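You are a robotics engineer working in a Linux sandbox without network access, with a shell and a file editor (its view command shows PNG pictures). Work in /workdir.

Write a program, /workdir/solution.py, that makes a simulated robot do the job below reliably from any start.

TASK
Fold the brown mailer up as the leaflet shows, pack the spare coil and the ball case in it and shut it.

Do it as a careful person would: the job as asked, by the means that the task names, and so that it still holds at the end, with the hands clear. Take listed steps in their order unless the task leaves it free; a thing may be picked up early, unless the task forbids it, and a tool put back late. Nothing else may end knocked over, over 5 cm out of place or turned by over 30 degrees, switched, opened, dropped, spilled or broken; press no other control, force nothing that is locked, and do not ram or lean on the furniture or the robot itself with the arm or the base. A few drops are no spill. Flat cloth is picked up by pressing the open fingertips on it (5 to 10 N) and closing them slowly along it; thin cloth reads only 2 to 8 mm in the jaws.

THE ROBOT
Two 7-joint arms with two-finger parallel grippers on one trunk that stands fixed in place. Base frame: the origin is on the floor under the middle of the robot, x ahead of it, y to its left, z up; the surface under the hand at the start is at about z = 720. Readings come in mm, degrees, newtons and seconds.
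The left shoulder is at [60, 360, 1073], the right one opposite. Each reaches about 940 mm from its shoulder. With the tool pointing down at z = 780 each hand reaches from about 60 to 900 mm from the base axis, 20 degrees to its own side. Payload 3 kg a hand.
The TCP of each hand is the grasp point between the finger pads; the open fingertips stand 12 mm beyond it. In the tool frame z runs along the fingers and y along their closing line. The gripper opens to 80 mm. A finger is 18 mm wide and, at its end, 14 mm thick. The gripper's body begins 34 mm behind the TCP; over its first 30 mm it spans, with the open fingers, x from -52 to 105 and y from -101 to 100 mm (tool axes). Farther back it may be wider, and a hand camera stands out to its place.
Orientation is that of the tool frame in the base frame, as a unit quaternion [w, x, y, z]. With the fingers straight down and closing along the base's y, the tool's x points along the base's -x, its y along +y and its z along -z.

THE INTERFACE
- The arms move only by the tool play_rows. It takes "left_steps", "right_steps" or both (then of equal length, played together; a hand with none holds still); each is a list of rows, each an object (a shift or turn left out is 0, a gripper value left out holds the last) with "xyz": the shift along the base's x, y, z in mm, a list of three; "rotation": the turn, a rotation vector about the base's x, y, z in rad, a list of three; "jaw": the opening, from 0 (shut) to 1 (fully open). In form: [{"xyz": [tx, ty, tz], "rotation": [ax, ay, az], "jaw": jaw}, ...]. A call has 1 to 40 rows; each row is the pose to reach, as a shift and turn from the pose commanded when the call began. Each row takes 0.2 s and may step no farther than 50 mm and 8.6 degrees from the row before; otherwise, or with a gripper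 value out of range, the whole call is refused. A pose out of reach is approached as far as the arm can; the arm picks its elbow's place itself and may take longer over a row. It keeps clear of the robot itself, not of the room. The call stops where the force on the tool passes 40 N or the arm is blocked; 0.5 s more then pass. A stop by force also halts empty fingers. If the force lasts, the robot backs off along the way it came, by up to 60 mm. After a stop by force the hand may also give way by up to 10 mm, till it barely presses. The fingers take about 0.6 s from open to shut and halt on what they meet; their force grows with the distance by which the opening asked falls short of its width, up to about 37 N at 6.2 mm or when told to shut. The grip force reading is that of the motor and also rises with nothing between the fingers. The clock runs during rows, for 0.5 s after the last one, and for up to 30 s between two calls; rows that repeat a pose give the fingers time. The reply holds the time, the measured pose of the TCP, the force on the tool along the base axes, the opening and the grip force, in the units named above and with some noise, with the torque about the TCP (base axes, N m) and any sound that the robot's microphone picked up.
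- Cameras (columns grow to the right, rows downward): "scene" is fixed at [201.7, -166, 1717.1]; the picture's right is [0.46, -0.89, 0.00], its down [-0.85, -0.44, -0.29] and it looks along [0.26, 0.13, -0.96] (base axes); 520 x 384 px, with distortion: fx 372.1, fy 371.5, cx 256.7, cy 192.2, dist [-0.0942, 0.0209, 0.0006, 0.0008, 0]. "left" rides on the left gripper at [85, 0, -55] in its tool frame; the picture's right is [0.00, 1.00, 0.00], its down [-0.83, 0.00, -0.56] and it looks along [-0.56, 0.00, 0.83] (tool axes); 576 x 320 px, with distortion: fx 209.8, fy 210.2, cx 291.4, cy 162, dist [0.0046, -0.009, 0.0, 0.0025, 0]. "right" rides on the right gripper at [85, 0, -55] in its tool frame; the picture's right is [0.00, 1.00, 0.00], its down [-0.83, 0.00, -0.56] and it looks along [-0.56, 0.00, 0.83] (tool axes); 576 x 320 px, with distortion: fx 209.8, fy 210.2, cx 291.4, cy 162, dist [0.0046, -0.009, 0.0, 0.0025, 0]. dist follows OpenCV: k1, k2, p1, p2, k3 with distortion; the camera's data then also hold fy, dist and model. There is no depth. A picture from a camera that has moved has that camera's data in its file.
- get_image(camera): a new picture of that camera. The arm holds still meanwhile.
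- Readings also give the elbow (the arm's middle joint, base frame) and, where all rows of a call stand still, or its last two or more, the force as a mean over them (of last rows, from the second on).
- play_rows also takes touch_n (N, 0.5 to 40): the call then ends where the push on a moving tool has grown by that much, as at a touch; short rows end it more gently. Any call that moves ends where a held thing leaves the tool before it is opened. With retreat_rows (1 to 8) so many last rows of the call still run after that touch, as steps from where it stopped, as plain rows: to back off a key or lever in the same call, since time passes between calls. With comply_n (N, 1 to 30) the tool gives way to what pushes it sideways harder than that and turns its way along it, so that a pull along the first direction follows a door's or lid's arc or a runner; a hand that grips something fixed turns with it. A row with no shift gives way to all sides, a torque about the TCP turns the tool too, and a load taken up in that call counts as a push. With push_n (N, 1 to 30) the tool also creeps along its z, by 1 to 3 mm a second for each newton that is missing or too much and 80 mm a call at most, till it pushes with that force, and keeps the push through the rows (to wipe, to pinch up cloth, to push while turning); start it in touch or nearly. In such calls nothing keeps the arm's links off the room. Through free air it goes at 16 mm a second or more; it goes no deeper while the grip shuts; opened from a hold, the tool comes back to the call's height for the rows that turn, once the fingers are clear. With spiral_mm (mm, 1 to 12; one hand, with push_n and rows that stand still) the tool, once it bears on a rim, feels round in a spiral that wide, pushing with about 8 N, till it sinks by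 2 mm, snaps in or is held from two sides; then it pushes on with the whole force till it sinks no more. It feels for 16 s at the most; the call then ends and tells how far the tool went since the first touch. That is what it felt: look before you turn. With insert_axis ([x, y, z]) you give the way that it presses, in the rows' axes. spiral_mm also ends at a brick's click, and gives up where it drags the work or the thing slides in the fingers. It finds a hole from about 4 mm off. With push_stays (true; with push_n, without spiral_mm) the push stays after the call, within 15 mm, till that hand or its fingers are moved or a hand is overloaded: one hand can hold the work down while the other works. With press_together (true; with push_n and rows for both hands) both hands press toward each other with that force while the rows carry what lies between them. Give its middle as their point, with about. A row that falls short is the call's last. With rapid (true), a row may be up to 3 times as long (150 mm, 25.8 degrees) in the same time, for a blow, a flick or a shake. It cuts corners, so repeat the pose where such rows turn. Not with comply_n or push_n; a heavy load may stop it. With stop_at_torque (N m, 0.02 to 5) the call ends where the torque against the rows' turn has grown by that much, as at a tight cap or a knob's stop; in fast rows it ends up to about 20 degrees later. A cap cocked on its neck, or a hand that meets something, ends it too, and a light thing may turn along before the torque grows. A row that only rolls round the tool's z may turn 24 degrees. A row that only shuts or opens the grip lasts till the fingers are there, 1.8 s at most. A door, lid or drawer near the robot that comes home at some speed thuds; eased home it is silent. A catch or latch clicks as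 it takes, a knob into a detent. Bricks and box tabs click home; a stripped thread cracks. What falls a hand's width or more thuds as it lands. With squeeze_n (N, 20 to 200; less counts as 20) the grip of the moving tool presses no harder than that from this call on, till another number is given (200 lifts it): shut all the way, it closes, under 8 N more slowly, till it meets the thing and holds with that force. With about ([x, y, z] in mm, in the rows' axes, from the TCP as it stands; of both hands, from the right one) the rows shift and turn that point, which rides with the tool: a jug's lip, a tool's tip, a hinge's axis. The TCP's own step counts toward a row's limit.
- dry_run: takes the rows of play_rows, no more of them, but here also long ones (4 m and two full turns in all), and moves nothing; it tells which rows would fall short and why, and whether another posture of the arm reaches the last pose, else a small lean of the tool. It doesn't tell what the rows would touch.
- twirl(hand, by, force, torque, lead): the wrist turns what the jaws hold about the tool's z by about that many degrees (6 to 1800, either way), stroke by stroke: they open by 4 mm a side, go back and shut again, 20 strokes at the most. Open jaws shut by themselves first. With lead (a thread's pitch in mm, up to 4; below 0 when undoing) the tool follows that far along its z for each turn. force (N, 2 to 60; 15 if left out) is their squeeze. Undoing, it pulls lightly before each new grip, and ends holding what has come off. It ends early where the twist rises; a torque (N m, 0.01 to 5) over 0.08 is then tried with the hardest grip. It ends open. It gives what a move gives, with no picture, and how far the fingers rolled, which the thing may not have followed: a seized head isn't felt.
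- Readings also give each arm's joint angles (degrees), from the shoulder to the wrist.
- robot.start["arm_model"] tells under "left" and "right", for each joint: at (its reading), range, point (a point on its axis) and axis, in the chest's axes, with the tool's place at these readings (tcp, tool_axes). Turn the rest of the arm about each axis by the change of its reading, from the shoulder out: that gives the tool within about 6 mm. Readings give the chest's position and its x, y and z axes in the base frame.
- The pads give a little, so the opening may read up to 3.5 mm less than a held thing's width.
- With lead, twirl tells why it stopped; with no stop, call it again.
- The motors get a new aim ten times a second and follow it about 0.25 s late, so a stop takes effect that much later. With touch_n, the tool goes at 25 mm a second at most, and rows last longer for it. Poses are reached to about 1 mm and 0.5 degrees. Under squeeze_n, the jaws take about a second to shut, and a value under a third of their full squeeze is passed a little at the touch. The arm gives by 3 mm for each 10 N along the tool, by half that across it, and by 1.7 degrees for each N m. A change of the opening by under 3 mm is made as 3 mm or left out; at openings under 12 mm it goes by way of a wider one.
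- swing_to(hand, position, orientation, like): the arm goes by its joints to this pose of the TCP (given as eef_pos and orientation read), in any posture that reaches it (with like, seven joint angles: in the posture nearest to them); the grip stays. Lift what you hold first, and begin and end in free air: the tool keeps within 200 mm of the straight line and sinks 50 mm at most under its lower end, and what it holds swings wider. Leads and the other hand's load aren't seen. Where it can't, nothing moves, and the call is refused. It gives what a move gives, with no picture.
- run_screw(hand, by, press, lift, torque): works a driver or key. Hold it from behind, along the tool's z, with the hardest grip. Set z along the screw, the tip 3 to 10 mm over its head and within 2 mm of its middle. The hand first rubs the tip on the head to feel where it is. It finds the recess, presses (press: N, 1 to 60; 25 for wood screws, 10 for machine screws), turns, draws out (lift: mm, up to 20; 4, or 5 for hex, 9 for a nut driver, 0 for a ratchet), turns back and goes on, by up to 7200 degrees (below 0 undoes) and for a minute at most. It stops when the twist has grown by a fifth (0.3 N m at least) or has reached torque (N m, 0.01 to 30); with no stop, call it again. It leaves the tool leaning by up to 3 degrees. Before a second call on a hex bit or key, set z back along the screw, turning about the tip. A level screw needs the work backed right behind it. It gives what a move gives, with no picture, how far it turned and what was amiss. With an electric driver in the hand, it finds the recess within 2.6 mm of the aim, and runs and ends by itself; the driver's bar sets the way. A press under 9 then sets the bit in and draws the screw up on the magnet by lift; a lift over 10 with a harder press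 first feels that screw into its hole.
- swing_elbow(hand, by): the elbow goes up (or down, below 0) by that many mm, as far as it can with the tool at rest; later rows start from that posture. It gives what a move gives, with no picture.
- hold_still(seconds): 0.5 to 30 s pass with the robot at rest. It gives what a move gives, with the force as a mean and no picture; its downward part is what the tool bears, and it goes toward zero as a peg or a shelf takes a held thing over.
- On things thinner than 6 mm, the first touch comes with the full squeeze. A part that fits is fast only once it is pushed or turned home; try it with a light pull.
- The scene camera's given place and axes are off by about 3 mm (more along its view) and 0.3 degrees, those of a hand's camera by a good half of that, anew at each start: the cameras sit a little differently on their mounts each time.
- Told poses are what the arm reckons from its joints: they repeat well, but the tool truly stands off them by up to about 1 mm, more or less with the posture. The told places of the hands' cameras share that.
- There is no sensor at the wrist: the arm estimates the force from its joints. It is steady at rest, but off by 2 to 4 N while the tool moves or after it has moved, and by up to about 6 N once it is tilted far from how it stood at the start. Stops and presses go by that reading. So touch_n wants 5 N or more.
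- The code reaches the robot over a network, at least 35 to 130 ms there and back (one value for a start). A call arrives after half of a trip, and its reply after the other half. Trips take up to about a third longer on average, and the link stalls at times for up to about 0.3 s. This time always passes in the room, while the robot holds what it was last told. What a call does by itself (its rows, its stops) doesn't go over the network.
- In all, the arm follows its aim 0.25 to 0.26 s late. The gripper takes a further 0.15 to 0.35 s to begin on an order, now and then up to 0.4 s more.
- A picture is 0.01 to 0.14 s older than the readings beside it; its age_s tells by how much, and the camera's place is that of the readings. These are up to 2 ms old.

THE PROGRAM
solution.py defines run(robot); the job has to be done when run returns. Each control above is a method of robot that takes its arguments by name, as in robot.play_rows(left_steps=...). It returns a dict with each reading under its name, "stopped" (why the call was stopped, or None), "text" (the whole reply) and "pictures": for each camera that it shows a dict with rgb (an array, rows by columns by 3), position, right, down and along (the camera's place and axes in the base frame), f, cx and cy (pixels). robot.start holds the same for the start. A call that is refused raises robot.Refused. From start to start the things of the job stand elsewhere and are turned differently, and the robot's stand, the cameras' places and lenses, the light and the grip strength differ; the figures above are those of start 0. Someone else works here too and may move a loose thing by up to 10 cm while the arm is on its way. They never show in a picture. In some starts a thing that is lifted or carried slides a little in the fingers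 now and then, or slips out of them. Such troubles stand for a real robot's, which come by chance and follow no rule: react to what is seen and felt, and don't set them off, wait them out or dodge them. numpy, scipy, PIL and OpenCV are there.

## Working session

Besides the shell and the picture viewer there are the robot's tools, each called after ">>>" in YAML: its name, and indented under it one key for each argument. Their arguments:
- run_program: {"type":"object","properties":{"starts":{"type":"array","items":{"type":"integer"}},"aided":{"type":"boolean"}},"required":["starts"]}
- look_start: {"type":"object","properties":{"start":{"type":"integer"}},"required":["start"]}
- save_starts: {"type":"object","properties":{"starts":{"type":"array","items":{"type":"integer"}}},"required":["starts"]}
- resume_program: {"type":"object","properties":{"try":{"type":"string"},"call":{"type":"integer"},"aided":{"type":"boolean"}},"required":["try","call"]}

Start 0 reads:
clock: 0.0
left_eef_pos: [570.8, 139.4, 1017.5]
left_orientation: [0.0, 0.0, 1.0, 0.0]
left_wrist_force: [0.0, 0.0, 0.0]
left_torque: [0.0, 0.0, 0.0]
left_gripper_width: 80.0
left_finger_force: 0.2
left_joint angles: [18.3, 4.7, 5.2, 120.9, -0.5, 54.4, 23.7]
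left_elbow: [160.0, 319.1, 1381.0]
right_eef_pos: [531.5, -393.2, 1036.9]
right_orientation: [0.0, 0.0, 1.0, 0.0]
right_wrist_force: [0.0, 0.0, 0.0]
right_torque: [0.0, 0.0, 0.0]
right_gripper_width: 80.0
right_finger_force: 0.0
right_joint angles: [-4.0, -10.5, 0.0, 135.8, 0.0, 54.6, -4.0]
right_elbow: [84.0, -362.1, 1398.9]
chest position: [0.2, -0.1, 1072.9]
chest axes: [[1.0, 0.0, 0.0], [0.0, 1.0, 0.0], [0.0, 0.0, 1.0]]
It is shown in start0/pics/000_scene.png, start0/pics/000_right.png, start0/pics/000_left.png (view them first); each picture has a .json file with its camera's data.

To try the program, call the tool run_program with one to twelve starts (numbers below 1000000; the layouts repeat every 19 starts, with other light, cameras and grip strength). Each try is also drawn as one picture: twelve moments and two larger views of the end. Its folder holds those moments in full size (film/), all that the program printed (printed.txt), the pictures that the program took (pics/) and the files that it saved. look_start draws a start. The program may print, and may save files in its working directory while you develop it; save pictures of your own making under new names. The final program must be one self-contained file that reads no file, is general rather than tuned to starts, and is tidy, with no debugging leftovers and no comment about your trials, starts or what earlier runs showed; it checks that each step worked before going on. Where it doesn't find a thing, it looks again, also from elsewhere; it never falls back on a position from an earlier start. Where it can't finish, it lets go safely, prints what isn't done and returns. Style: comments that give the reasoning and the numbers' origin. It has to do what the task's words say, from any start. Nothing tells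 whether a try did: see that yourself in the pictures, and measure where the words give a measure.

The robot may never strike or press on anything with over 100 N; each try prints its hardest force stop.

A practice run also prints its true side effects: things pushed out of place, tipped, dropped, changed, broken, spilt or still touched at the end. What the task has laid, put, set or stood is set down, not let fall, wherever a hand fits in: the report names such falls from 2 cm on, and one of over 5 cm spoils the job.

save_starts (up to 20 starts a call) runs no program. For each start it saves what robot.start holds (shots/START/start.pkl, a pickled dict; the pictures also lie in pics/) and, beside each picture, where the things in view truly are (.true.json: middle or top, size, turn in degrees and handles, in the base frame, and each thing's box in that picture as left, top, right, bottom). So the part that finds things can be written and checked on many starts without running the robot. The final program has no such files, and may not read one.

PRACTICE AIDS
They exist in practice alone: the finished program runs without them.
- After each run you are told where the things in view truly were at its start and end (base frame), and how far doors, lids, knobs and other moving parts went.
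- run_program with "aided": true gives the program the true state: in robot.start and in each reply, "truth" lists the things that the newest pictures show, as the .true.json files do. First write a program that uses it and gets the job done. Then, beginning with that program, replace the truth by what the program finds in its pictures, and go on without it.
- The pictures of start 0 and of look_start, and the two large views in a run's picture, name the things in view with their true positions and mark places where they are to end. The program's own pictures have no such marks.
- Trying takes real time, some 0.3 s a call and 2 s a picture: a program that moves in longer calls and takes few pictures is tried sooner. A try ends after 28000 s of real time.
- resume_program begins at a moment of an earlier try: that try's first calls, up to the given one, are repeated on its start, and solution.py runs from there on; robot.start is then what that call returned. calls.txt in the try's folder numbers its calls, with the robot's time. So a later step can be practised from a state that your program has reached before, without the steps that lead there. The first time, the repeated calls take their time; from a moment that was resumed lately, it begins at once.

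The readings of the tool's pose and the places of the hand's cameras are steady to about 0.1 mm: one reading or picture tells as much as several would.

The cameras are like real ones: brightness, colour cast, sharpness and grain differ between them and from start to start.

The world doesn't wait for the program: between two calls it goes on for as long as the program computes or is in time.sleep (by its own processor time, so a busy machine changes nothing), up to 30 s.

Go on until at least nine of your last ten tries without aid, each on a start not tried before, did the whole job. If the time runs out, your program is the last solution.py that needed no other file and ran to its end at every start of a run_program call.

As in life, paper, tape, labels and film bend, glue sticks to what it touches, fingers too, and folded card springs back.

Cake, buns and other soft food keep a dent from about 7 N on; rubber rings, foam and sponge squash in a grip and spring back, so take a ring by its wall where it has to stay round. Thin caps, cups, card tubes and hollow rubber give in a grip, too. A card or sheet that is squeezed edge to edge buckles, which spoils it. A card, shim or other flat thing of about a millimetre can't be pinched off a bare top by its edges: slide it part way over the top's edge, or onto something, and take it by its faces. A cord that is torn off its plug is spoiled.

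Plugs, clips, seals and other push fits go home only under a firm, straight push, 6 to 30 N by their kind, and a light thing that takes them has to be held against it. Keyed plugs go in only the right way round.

```bash
cd /workdir; ls -laR . | head -50; cat start0/pics/*.json; nproc; free -g
```

```text
.:
total 16
drwxr-xr-x  4 agent agent 4096 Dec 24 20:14 .
drwxr-xr-x 22 root  root  4096 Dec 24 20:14 ..
drwxr-xr-x  2 agent agent 4096 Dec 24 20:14 pics
drwxr-xr-x  3 agent agent 4096 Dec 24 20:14 start0

./pics:
total 8
drwxr-xr-x 2 agent agent 4096 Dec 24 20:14 .
drwxr-xr-x 4 agent agent 4096 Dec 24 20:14 ..

./start0:
total 12
drwxr-xr-x 3 agent agent 4096 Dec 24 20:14 .
drwxr-xr-x 4 agent agent 4096 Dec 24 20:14 ..
drwxr-xr-x 2 agent agent 4096 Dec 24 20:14 pics

./start0/pics:
total 828
drwxr-xr-x 2 agent agent   4096 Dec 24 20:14 .
drwxr-xr-x 3 agent agent   4096 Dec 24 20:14 ..
-rw-r--r-- 1 agent agent    269 Jan  1  1970 000_left.json
-rw-r--r-- 1 agent agent 237037 Jan  1  1970 000_left.png
-rw-r--r-- 1 agent agent    267 Jan  1  1970 000_right.json
-rw-r--r-- 1 agent agent 284721 Jan  1  1970 000_right.png
-rw-r--r-- 1 agent agent    275 Jan  1  1970 000_scene.json
-rw-r--r-- 1 agent agent 301455 Jan  1  1970 000_scene.png
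{"position": [485.1, 139.8, 1072.3], "right": [-0.0003, 1.0, -0.0008], "down": [0.8276, 0.0008, 0.5614], "along": [0.5614, -0.0006, -0.8276], "f": 209.8, "cx": 291.4, "cy": 162.0, "fy": 210.2, "dist": [0.0046, -0.009, 0.0, 0.0025, 0], "model": "radial", "age_s": 0.051}{"position": [446.5, -394.0, 1092.3], "right": [-0.0006, 1.0, -0.0009], "down": [0.8272, 0.001, 0.562], "along": [0.562, -0.0003, -0.8272], "f": 209.8, "cx": 291.4, "cy": 162.0, "fy": 210.2, "dist": [0.0046, -0.009, 0.0, 0.0025, 0], "model": "radial", "age_s": 0.031}{"position": [201.7, -166.0, 1717.1], "right": [0.4606, -0.8876, 0.0], "down": [-0.8487, -0.4404, -0.2928], "along": [0.2599, 0.1349, -0.9562], "f": 372.1, "cx": 256.7, "cy": 192.2, "fy": 371.5, "dist": [-0.0942, 0.0209, 0.0006, 0.0008, 0], "model": "radial", "age_s": 0.024}2
               total        used        free      shared  buff/cache   available
Mem:               3           0           3           0           0           3
Swap:              0           0           0
```

View /workdir/start0/pics/000_scene.png

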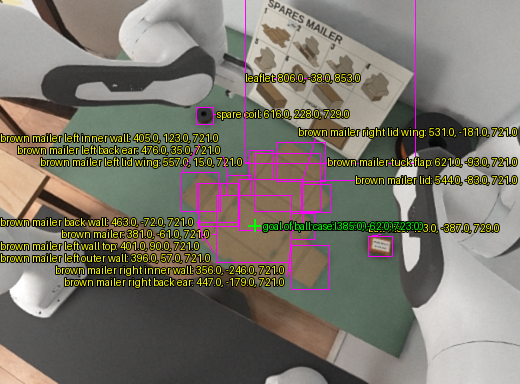

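View /workdir/start0/pics/000_right.png

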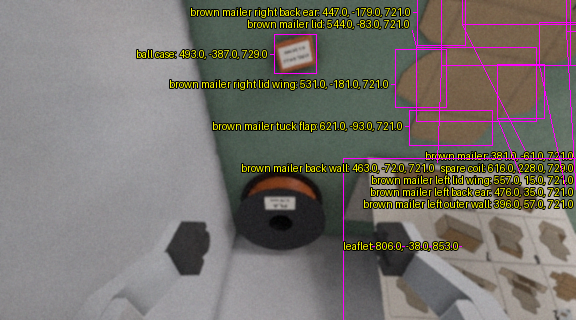

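View /workdir/start0/pics/000_left.png

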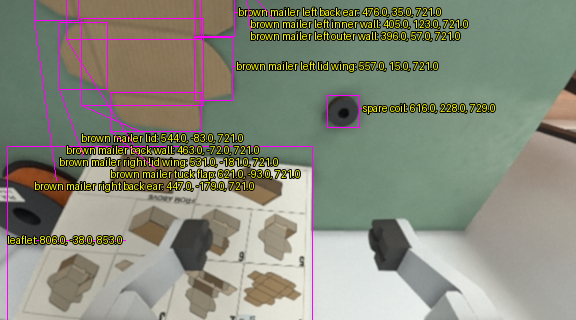

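>>> save_starts:
  starts: [0,1,2,3,4,5,6,7,8,9,10,11,12,13,14,15,16,17,18]

```text
shots/0: start.pkl, pics/000_scene.true.json, pics/000_right.true.json, pics/000_left.true.json
shots/1: start.pkl, pics/000_scene.true.json, pics/000_right.true.json, pics/000_left.true.json
shots/2: start.pkl, pics/000_scene.true.json, pics/000_right.true.json, pics/000_left.true.json
shots/3: start.pkl, pics/000_scene.true.json, pics/000_right.true.json, pics/000_left.true.json
shots/4: start.pkl, pics/000_scene.true.json, pics/000_right.true.json, pics/000_left.true.json
shots/5: start.pkl, pics/000_scene.true.json, pics/000_right.true.json, pics/000_left.true.json
shots/6: start.pkl, pics/000_scene.true.json, pics/000_right.true.json, pics/000_left.true.json
shots/7: start.pkl, pics/000_scene.true.json, pics/000_right.true.json, pics/000_left.true.json
shots/8: start.pkl, pics/000_scene.true.json, pics/000_right.true.json, pics/000_left.true.json
shots/9: start.pkl, pics/000_scene.true.json, pics/000_right.true.json, pics/000_left.true.json
shots/10: start.pkl, pics/000_scene.true.json, pics/000_right.true.json, pics/000_left.true.json
shots/11: start.pkl, pics/000_scene.true.json, pics/000_right.true.json, pics/000_left.true.json
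shots/12: start.pkl, pics/000_scene.true.json, pics/000_right.true.json, pics/000_left.true.json
shots/13: start.pkl, pics/000_scene.true.json, pics/000_right.true.json, pics/000_left.true.json
shots/14: start.pkl, pics/000_scene.true.json, pics/000_right.true.json, pics/000_left.true.json
shots/15: start.pkl, pics/000_scene.true.json, pics/000_right.true.json, pics/000_left.true.json
shots/16: start.pkl, pics/000_scene.true.json, pics/000_right.true.json, pics/000_left.true.json
shots/17: start.pkl, pics/000_scene.true.json, pics/000_right.true.json, pics/000_left.true.json
shots/18: start.pkl, pics/000_scene.true.json, pics/000_right.true.json, pics/000_left.true.json
```

```bash
cd /workdir; ls shots/0/pics; cat shots/0/pics/000_scene.true.json; echo; python3 -c "
import pickle
d=pickle.load(open('shots/0/start.pkl','rb'))
for k,v in d.items():
    if k=='pictures':
        for c,p in v.items(): print(c,{a:(b if a!='rgb' else b.shape) for a,b in p.items()})
    else: print(k,v)
"; python3 -V; pip list 2>/dev/null
```

```text
000_left.json
000_left.png
000_left.true.json
000_right.json
000_right.png
000_right.true.json
000_scene.json
000_scene.png
000_scene.true.json
{"time_s": 0.0, "things": [{"name": "brown mailer", "centre": [381.0, -61.0, 721.0], "size": [176.0, 105.0, 3.0], "yaw": -98.0, "tilt": 0, "foot_top_z": [720.0, 723.0], "box": [216, 195, 291, 262]}, {"name": "spare coil", "centre": [616.0, 228.0, 729.0], "size": [50.0, 50.0, 18.0], "yaw": 70.0, "tilt": 0, "foot_top_z": [720.0, 738.0], "box": [196, 107, 213, 124]}, {"name": "brown mailer inside", "top": [385.0, -62.0, 723.0], "size": [132.0, 78.0], "yaw": -98.0}, {"name": "ball case", "centre": [493.0, -387.0, 729.0], "size": [56.0, 40.0, 18.0], "yaw": -76.0, "tilt": 0, "foot_top_z": [720.0, 738.0], "box":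 [368, 236, 392, 256]}, {"name": "brown mailer left lid wing", "centre": [557.0, 15.0, 721.0], "handles": [[570.0, 36.0, 721.0]], "moves": "turns", "axis": [0.99, -0.13, 0.0], "pivot": [552.0, -6.0, 721.0], "now": 0.0, "shut_open": [90.0, 0.0], "box": [249, 150, 273, 179]}, {"name": "brown mailer left back ear", "centre": [476.0, 35.0, 721.0], "handles": [[474.0, 53.0, 721.0]], "moves": "turns", "axis": [0.99, -0.13, 0.0], "pivot": [475.0, 12.0, 721.0], "now": 0.0, "shut_open": [90.0, 0.0], "box": [227, 175, 251, 195]}, {"name": "brown mailer left inner wall", "centre": [405.0, 123.0, 721.0], "handles": [[408.0, 145.0, 721.0]], "moves": "turns", "axis": [0.99, -0.13, 0.0], "pivot": [401.0, 93.0, 721.0], "now": 0.0, "shut_open": [90.0, 0.0], "box": [181, 172, 218, 211]}, {"name": "brown mailer left wall top", "centre": [401.0, 90.0, 721.0], "moves": "turns", "axis": [0.99, -0.13, 0.0], "pivot": [400.0, 87.0, 721.0], "now": 0.0, "shut_open": [90.0, 0.0], "box": [197, 183, 220, 211]}, {"name": "brown mailer left outer wall", "centre": [396.0, 57.0, 721.0], "moves": "turns", "axis": [0.99, -0.13, 0.0], "pivot": [392.0, 26.0, 721.0], "now": -0.0, "shut_open": [90.0, 0.0], "box": [198, 183, 238, 226]}, {"name": "leaflet", "centre": [806.0, -38.0, 853.0], "size": [420.0, 193.0, 265.0], "yaw": -97.0, "tilt": 0, "foot_top_z": [720.0, 985.0], "box": [245, -7, 415, 163]}, {"name": "brown mailer lid", "centre": [544.0, -83.0, 721.0], "moves": "turns", "axis": [-0.13, -0.99, 0.0], "pivot": [493.0, -76.0, 721.0], "now": -0.0, "shut_open": [90.0, 0.0], "box": [254, 153, 320, 211]}, {"name": "brown mailer back wall", "centre": [463.0, -72.0, 721.0], "moves": "turns", "axis": [-0.13, -0.99, 0.0], "pivot": [433.0, -68.0, 721.0], "now": -0.0, "shut_open": [90.0, 0.0], "box": [239, 179, 302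, 230]}, {"name": "brown mailer right lid wing", "centre": [531.0, -181.0, 721.0], "handles": [[538.0, -204.0, 721.0]], "moves": "turns", "axis": [-0.99, 0.13, 0.0], "pivot": [532.0, -159.0, 721.0], "now": 0.0, "shut_open": [90.0, 0.0], "box": [301, 184, 330, 212]}, {"name": "brown mailer tuck flap", "centre": [621.0, -93.0, 721.0], "handles": [[640.0, -96.0, 721.0]], "moves": "turns", "axis": [-0.13, -0.99, 0.0], "pivot": [594.0, -90.0, 721.0], "now": -0.0, "shut_open": [90.0, 0.0], "box": [276, 142, 325, 181]}, {"name": "brown mailer right inner wall", "centre": [356.0, -246.0, 721.0], "handles": [[353.0, -268.0, 721.0]], "moves": "turns", "axis": [-0.99, 0.13, 0.0], "pivot": [360.0, -216.0, 721.0], "now": 0.0, "shut_open": [90.0, 0.0], "box": [291, 245, 329, 289]}, {"name": "brown mailer right back ear", "centre": [447.0, -179.0, 721.0], "handles": [[441.0, -196.0, 721.0]], "moves": "turns", "axis": [-0.99, 0.13, 0.0], "pivot": [453.0, -157.0, 721.0], "now": 0.0, "shut_open": [90.0, 0.0], "box": [291, 213, 314, 239]}]}
stopped None
text clock: 0.0
left_eef_pos: [570.8, 139.4, 1017.5]
left_orientation: [0.0, 0.0, 1.0, 0.0]
left_wrist_force: [0.0, 0.0, 0.0]
left_torque: [0.0, 0.0, 0.0]
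left_gripper_width: 80.0
left_finger_force: 0.2
left_joint angles: [18.3, 4.7, 5.2, 120.9, -0.5, 54.4, 23.7]
left_elbow: [160.0, 319.1, 1381.0]
right_eef_pos: [531.5, -393.2, 1036.9]
right_orientation: [0.0, 0.0, 1.0, 0.0]
right_wrist_force: [0.0, 0.0, 0.0]
right_torque: [0.0, 0.0, 0.0]
right_gripper_width: 80.0
right_finger_force: 0.0
right_joint angles: [-4.0, -10.5, 0.0, 135.8, 0.0, 54.6, -4.0]
right_elbow: [84.0, -362.1, 1398.9]
chest position: [0.2, -0.1, 1072.9]
chest axes: [[1.0, 0.0, 0.0], [0.0, 1.0, 0.0], [0.0, 0.0, 1.0]]
clock 0.0
left_eef_pos [570.8, 139.4, 1017.5]
left_orientation [0.0, 0.0, 1.0, 0.0]
left_wrist_force [0.0, 0.0, 0.0]
left_torque [0.0, 0.0, 0.0]
left_gripper_width 80.0
left_finger_force 0.2
left_joint angles [18.3, 4.7, 5.2, 120.9, -0.5, 54.4, 23.7]
left_elbow [160.0, 319.1, 1381.0]
right_eef_pos [531.5, -393.2, 1036.9]
right_orientation [0.0, 0.0, 1.0, 0.0]
right_wrist_force [0.0, 0.0, 0.0]
right_torque [0.0, 0.0, 0.0]
right_gripper_width 80.0
right_finger_force 0.0
right_joint angles [-4.0, -10.5, 0.0, 135.8, 0.0, 54.6, -4.0]
right_elbow [84.0, -362.1, 1398.9]
chest position [0.2, -0.1, 1072.9]
chest axes [[1.0, 0.0, 0.0], [0.0, 1.0, 0.0], [0.0, 0.0, 1.0]]
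scene {'position': array([ 201.7, -166. , 1717.1]), 'right': array([ 0.4606, -0.8876,  0.    ]), 'down': array([-0.8487, -0.4404, -0.2928]), 'along': array([ 0.2599,  0.1349, -0.9562]), 'f': 372.1, 'cx': 256.7, 'cy': 192.2, 'fy': 371.5, 'dist': array([-0.0942,  0.0209,  0.0006,  0.0008,  0.    ]), 'model': 'radial', 'age_s': 0.024, 'rgb': (384, 520, 3)}
right {'position': array([ 446.5, -394. , 1092.3]), 'right': array([-6.e-04,  1.e+00, -9.e-04]), 'down': array([0.8272, 0.001 , 0.562 ]), 'along': array([ 5.620e-01, -3.000e-04, -8.272e-01]), 'f': 209.8, 'cx': 291.4, 'cy': 162.0, 'fy': 210.2, 'dist': array([ 0.0046, -0.009 ,  0.    ,  0.0025,  0.    ]), 'model': 'radial', 'age_s': 0.031, 'rgb': (320, 576, 3)}
left {'position': array([ 485.1,  139.8, 1072.3]), 'right': array([-3.e-04,  1.e+00, -8.e-04]), 'down': array([8.276e-01, 8.000e-04, 5.614e-01]), 'along': array([ 5.614e-01, -6.000e-04, -8.276e-01]), 'f': 209.8, 'cx': 291.4, 'cy': 162.0, 'fy': 210.2, 'dist': array([ 0.0046, -0.009 ,  0.    ,  0.0025,  0.    ]), 'model': 'radial', 'age_s': 0.051, 'rgb': (320, 576, 3)}
arm_model {'left': {'at': [18.26, 4.73, 5.21, 120.93, -0.54, 54.36, 23.74], 'range': [[-164.0, 164.0], [-99.0, 99.0], [-164.0, 164.0], [6.0, 174.0], [-164.0, 164.0], [-33.0, 179.0], [-209.0, 119.0]], 'point': [[60.0, 360.0, 0.0], [60.0, 360.0, 0.0], [84.7, 351.8, 314.9], [160.1, 319.1, 308.2], [490.1, 174.7, 151.5], [490.1, 174.7, 151.5], [570.6, 139.2, 44.5]], 'axis': [[0.0, 0.0, -1.0], [0.3133, 0.9496, 0.0], [-0.0782, 0.0258, -0.9966], [0.398, 0.9174, -0.0075], [-0.7438, 0.3275, 0.5826], [0.403, 0.9152, 0.0002], [-0.0001, -0.0002, 1.0]], 'slides': [False, False, False, False, False, False, False], 'tcp': [570.6, 139.2, -55.5], 'tool_axes': [[-1.0, 0.0005, -0.0001], [0.0005, 1.0, 0.0002], [0.0001, 0.0002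, -1.0]]}, 'right': {'at': [-4.05, -10.46, 0.03, 135.82, 0.0, 54.61, -4.02], 'range': [[-164.0, 164.0], [-99.0, 99.0], [-164.0, 164.0], [6.0, 174.0], [-164.0, 164.0], [-33.0, 179.0], [-209.0, 119.0]], 'point': [[60.0, -360.0, 0.0], [60.0, -360.0, 0.0], [2.8, -355.9, 310.7], [83.7, -361.6, 325.7], [443.7, -387.0, 170.8], [443.7, -387.0, 170.8], [531.6, -393.2, 63.9]], 'axis': [[0.0, 0.0, 1.0], [0.0706, 0.9975, 0.0], [-0.1812, 0.0128, 0.9834], [0.0702, 0.9975, -0.0001], [0.8136, -0.0573, -0.5786], [0.0701, 0.9975, -0.0001], [0.0006, -0.0001, -1.0]], 'slides': [False, False, False, False, False, False, False], 'tcp': [531.6, -393.2, -36.1], 'tool_axes': [[-1.0, 0.0001, -0.0006], [0.0001, 1.0, -0.0001], [0.0006, -0.0001, -1.0]]}}
Python 3.13.15
```

```bash
cd /workdir; python3 -c "
import numpy, scipy, cv2, PIL; print(numpy.__version__, scipy.__version__, cv2.__version__, PIL.__version__)
import importlib
for m in ['matplotlib','mujoco','numba','sklearn','skimage']:
    try: importlib.import_module(m); print(m,'ok')
    except Exception as e: print(m,'no')
from PIL import Image
W=Image.new('RGB',(520*4,384*3))
for i in range(12):
    W.paste(Image.open(f'shots/{i}/pics/000_scene.png'),(520*(i%4),384*(i//4)))
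W.save('m1.png')
W=Image.new('RGB',(520*4,384*2))
for i in range(7):
    W.paste(Image.open(f'shots/{i+12}/pics/000_scene.png'),(520*(i%4),384*(i//4)))
W.save('m2.png')
Image.open('shots/0/pics/000_scene.png').resize((1560,1152),Image.BICUBIC).save('a.png')
"
python3 -c "
import json
for i in range(19):
    T={}
    for c in ['scene','left','right']:
        for t in json.load(open(f'shots/{i}/pics/000_{c}.true.json'))['things']: T[t['name']]=t
    print(i,[(n,t.get('centre'),t.get('size'),t.get('yaw')) for n,t in T.items() if 'size' in t])
    print('    ',[n[13:] for n,t in T.items() if 'size' not in t])
"
```

```text
2.3.5 1.16.1 4.12.0 12.3.0
matplotlib no
mujoco ok
numba no
sklearn no
skimage no
0 [('brown mailer', [381.0, -61.0, 721.0], [176.0, 105.0, 3.0], -98.0), ('spare coil', [616.0, 228.0, 729.0], [50.0, 50.0, 18.0], 70.0), ('brown mailer inside', None, [132.0, 78.0], -98.0), ('ball case', [493.0, -387.0, 729.0], [56.0, 40.0, 18.0], -76.0), ('leaflet', [806.0, -38.0, 853.0], [420.0, 193.0, 265.0], -97.0)]
     ['left lid wing', 'left back ear', 'left inner wall', 'left wall top', 'left outer wall', 'lid', 'back wall', 'right lid wing', 'tuck flap', 'right inner wall', 'right back ear']
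1 [('brown mailer', [446.0, 64.0, 721.0], [176.0, 105.0, 3.0], -103.0), ('spare coil', [523.0, 398.0, 729.0], [50.0, 50.0, 18.0], 75.0), ('brown mailer inside', None, [132.0, 78.0], -103.0), ('ball case', [646.0, -158.0, 729.0], [56.0, 40.0, 18.0], 46.0), ('leaflet', [861.0, 2.0, 853.0], [420.0, 193.0, 265.0], -95.0)]
     ['right lid wing', 'tuck flap', 'right back ear', 'lid', 'left inner wall', 'left wall top', 'back wall', 'left outer wall', 'left front ear', 'right inner wall', 'right wall top']
2 [('brown mailer', [567.0, -53.0, 721.0], [176.0, 105.0, 3.0], 11.0), ('spare coil', [656.0, 315.0, 729.0], [50.0, 50.0, 18.0], -148.0), ('brown mailer inside', None, [132.0, 78.0], 11.0), ('ball case', [467.0, -215.0, 729.0], [56.0, 40.0, 18.0], 171.0)]
     ['tuck flap', 'lid', 'right lid wing', 'left lid wing', 'back wall', 'left front ear', 'right back ear', 'front wall', 'left back ear', 'left outer wall', 'left wall top', 'right front ear']
3 [('brown mailer', [471.0, -26.0, 721.0], [176.0, 105.0, 3.0], 53.0), ('spare coil', [541.0, 336.0, 729.0], [50.0, 50.0, 18.0], 53.0), ('brown mailer inside', None, [132.0, 78.0], 53.0), ('ball case', [444.0, -322.0, 729.0], [56.0, 40.0, 18.0], -93.0), ('leaflet', [808.0, 69.0, 853.0], [420.0, 193.0, 265.0], -94.0), ('filament spool', [820.0, -415.0, 752.0], [200.0, 200.0, 64.0], -90.0)]
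     ['right inner wall', 'right wall top', 'right outer wall', 'right back ear', 'right front ear', 'right lid wing', 'back wall', 'front wall', 'left front ear', 'lid']
4 [('brown mailer', [593.0, 95.0, 721.0], [176.0, 105.0, 3.0], 88.0), ('spare coil', [722.0, 269.0, 729.0], [50.0, 50.0, 18.0], 142.0), ('brown mailer inside', None, [132.0, 78.0], 88.0), ('ball case', [458.0, -235.0, 729.0], [56.0, 40.0, 18.0], -19.0)]
     ['right wall top', 'right inner wall', 'right outer wall', 'left inner wall', 'left wall top', 'right back ear', 'right front ear', 'left outer wall', 'left back ear', 'left front ear', 'right lid wing', 'back wall']
5 [('brown mailer', [447.0, -53.0, 721.0], [176.0, 105.0, 3.0], -8.0), ('spare coil', [482.0, 386.0, 729.0], [50.0, 50.0, 18.0], -85.0), ('brown mailer inside', None, [132.0, 78.0], -8.0), ('ball case', [458.0, -287.0, 729.0], [56.0, 40.0, 18.0], 129.0), ('leaflet', [820.0, 39.0, 853.0], [420.0, 193.0, 265.0], -89.0), ('filament spool', [820.0, -415.0, 752.0], [200.0, 200.0, 64.0], -90.0)]
     ['tuck flap', 'right lid wing', 'lid', 'right back ear', 'back wall', 'left lid wing', 'right front ear', 'left back ear', 'right outer wall', 'right wall top']
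6 [('brown mailer', [710.0, 143.0, 721.0], [176.0, 105.0, 3.0], 104.0), ('spare coil', [676.0, 418.0, 729.0], [50.0, 50.0, 18.0], -150.0), ('brown mailer inside', None, [132.0, 78.0], 104.0), ('ball case', [708.0, -247.0, 729.0], [56.0, 40.0, 18.0], -167.0)]
     ['right inner wall', 'right back ear', 'left inner wall', 'right wall top', 'right lid wing', 'right outer wall', 'left wall top', 'left back ear', 'left lid wing', 'left outer wall', 'back wall', 'right front ear']
7 [('brown mailer', [521.0, 25.0, 721.0], [176.0, 105.0, 3.0], -95.0), ('spare coil', [614.0, 223.0, 729.0], [50.0, 50.0, 18.0], -171.0), ('brown mailer inside', None, [132.0, 78.0], -95.0), ('ball case', [662.0, -241.0, 729.0], [56.0, 40.0, 18.0], -132.0)]
     ['left wall top', 'left inner wall', 'left outer wall', 'left back ear', 'left front ear', 'left lid wing', 'right inner wall', 'right wall top', 'back wall', 'right outer wall', 'front wall', 'right back ear']
8 [('brown mailer', [508.0, 38.0, 721.0], [176.0, 105.0, 3.0], -168.0), ('spare coil', [549.0, 324.0, 729.0], [50.0, 50.0, 18.0], 80.0), ('brown mailer inside', None, [132.0, 78.0], -168.0), ('ball case', [539.0, -274.0, 729.0], [56.0, 40.0, 18.0], -93.0)]
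     ['left front ear', 'tuck flap', 'front wall', 'left wall top', 'left outer wall', 'left inner wall', 'lid', 'left lid wing', 'right lid wing', 'back wall', 'left back ear', 'right front ear']
9 [('brown mailer', [504.0, 99.0, 721.0], [176.0, 105.0, 3.0], -169.0), ('spare coil', [509.0, 328.0, 729.0], [50.0, 50.0, 18.0], -87.0), ('brown mailer inside', None, [132.0, 78.0], -169.0), ('ball case', [554.0, -368.0, 729.0], [56.0, 40.0, 18.0], -57.0)]
     ['lid', 'tuck flap', 'right lid wing', 'back wall', 'right back ear', 'left front ear', 'left lid wing', 'left back ear', 'front wall', 'right outer wall', 'right wall top', 'left outer wall']
10 [('brown mailer', [530.0, 34.0, 721.0], [176.0, 105.0, 3.0], 170.0), ('spare coil', [583.0, 333.0, 729.0], [50.0, 50.0, 18.0], -48.0), ('brown mailer inside', None, [132.0, 78.0], 170.0), ('ball case', [619.0, -319.0, 729.0], [56.0, 40.0, 18.0], 13.0)]
     ['tuck flap', 'left lid wing', 'front wall', 'lid', 'left front ear', 'right front ear', 'right lid wing', 'left back ear', 'back wall', 'left outer wall', 'left wall top', 'right outer wall']
11 [('brown mailer', [504.0, -37.0, 721.0], [176.0, 105.0, 3.0], 26.0), ('spare coil', [603.0, 268.0, 729.0], [50.0, 50.0, 18.0], 33.0), ('brown mailer inside', None, [132.0, 78.0], 26.0), ('ball case', [537.0, -367.0, 729.0], [56.0, 40.0, 18.0], 96.0)]
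     ['left front ear', 'right lid wing', 'front wall', 'right back ear', 'right inner wall', 'right wall top', 'left outer wall', 'left wall top', 'right outer wall', 'left inner wall', 'lid', 'tuck flap']
12 [('brown mailer', [412.0, 16.0, 721.0], [176.0, 105.0, 3.0], -78.0), ('spare coil', [576.0, 246.0, 729.0], [50.0, 50.0, 18.0], 111.0), ('brown mailer inside', None, [132.0, 78.0], -78.0), ('ball case', [616.0, -269.0, 729.0], [56.0, 40.0, 18.0], 99.0)]
     ['left back ear', 'left lid wing', 'left inner wall', 'left wall top', 'left outer wall', 'right inner wall', 'right wall top', 'right back ear', 'right outer wall', 'back wall', 'right lid wing', 'lid']
13 [('brown mailer', [593.0, 75.0, 721.0], [176.0, 105.0, 3.0], -132.0), ('spare coil', [721.0, 412.0, 729.0], [50.0, 50.0, 18.0], -151.0), ('brown mailer inside', None, [132.0, 78.0], -132.0), ('ball case', [704.0, -171.0, 729.0], [56.0, 40.0, 18.0], 99.0)]
     ['right inner wall', 'right wall top', 'right back ear', 'right outer wall', 'right lid wing', 'right front ear', 'front wall', 'left front ear', 'back wall', 'lid', 'left outer wall', 'tuck flap']
14 [('brown mailer', [573.0, 5.0, 721.0], [176.0, 105.0, 3.0], -142.0), ('spare coil', [497.0, 309.0, 729.0], [50.0, 50.0, 18.0], 108.0), ('brown mailer inside', None, [132.0, 78.0], -142.0), ('ball case', [630.0, -276.0, 729.0], [56.0, 40.0, 18.0], 145.0)]
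     ['left front ear', 'right back ear', 'right lid wing', 'front wall', 'right inner wall', 'right wall top', 'right outer wall', 'right front ear', 'lid', 'back wall', 'left outer wall', 'left wall top']
15 [('brown mailer', [491.0, 86.0, 721.0], [176.0, 105.0, 3.0], -125.0), ('spare coil', [633.0, 281.0, 729.0], [50.0, 50.0, 18.0], -51.0), ('brown mailer inside', None, [132.0, 78.0], -125.0), ('ball case', [600.0, -195.0, 729.0], [56.0, 40.0, 18.0], -172.0)]
     ['left inner wall', 'left front ear', 'left wall top', 'left outer wall', 'right lid wing', 'right back ear', 'left back ear', 'front wall', 'lid', 'right wall top', 'right outer wall', 'back wall']
16 [('brown mailer', [635.0, -32.0, 721.0], [176.0, 105.0, 3.0], 71.0), ('spare coil', [893.0, 382.0, 729.0], [50.0, 50.0, 18.0], 63.0), ('brown mailer inside', None, [132.0, 78.0], 71.0), ('ball case', [795.0, -177.0, 729.0], [56.0, 40.0, 18.0], -162.0)]
     ['left inner wall', 'left wall top', 'left back ear', 'left outer wall', 'left lid wing', 'left front ear', 'back wall', 'lid', 'front wall', 'tuck flap']
17 [('brown mailer', [377.0, 141.0, 721.0], [176.0, 105.0, 3.0], -85.0), ('spare coil', [579.0, 300.0, 729.0], [50.0, 50.0, 18.0], -76.0), ('brown mailer inside', None, [132.0, 78.0], -85.0), ('ball case', [642.0, -284.0, 729.0], [56.0, 40.0, 18.0], 172.0)]
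     ['left lid wing', 'left back ear', 'lid', 'back wall', 'left outer wall', 'left wall top', 'left inner wall', 'tuck flap', 'left front ear', 'right lid wing', 'right back ear', 'right inner wall']
18 [('brown mailer', [485.0, 96.0, 721.0], [176.0, 105.0, 3.0], 116.0), ('spare coil', [576.0, 362.0, 729.0], [50.0, 50.0, 18.0], -66.0), ('brown mailer inside', None, [132.0, 78.0], 116.0), ('ball case', [702.0, -296.0, 729.0], [56.0, 40.0, 18.0], 25.0)]
     ['left inner wall', 'left wall top', 'left back ear', 'left outer wall', 'left lid wing', 'left front ear', 'back wall', 'right front ear', 'lid', 'right inner wall', 'tuck flap', 'right wall top']
```

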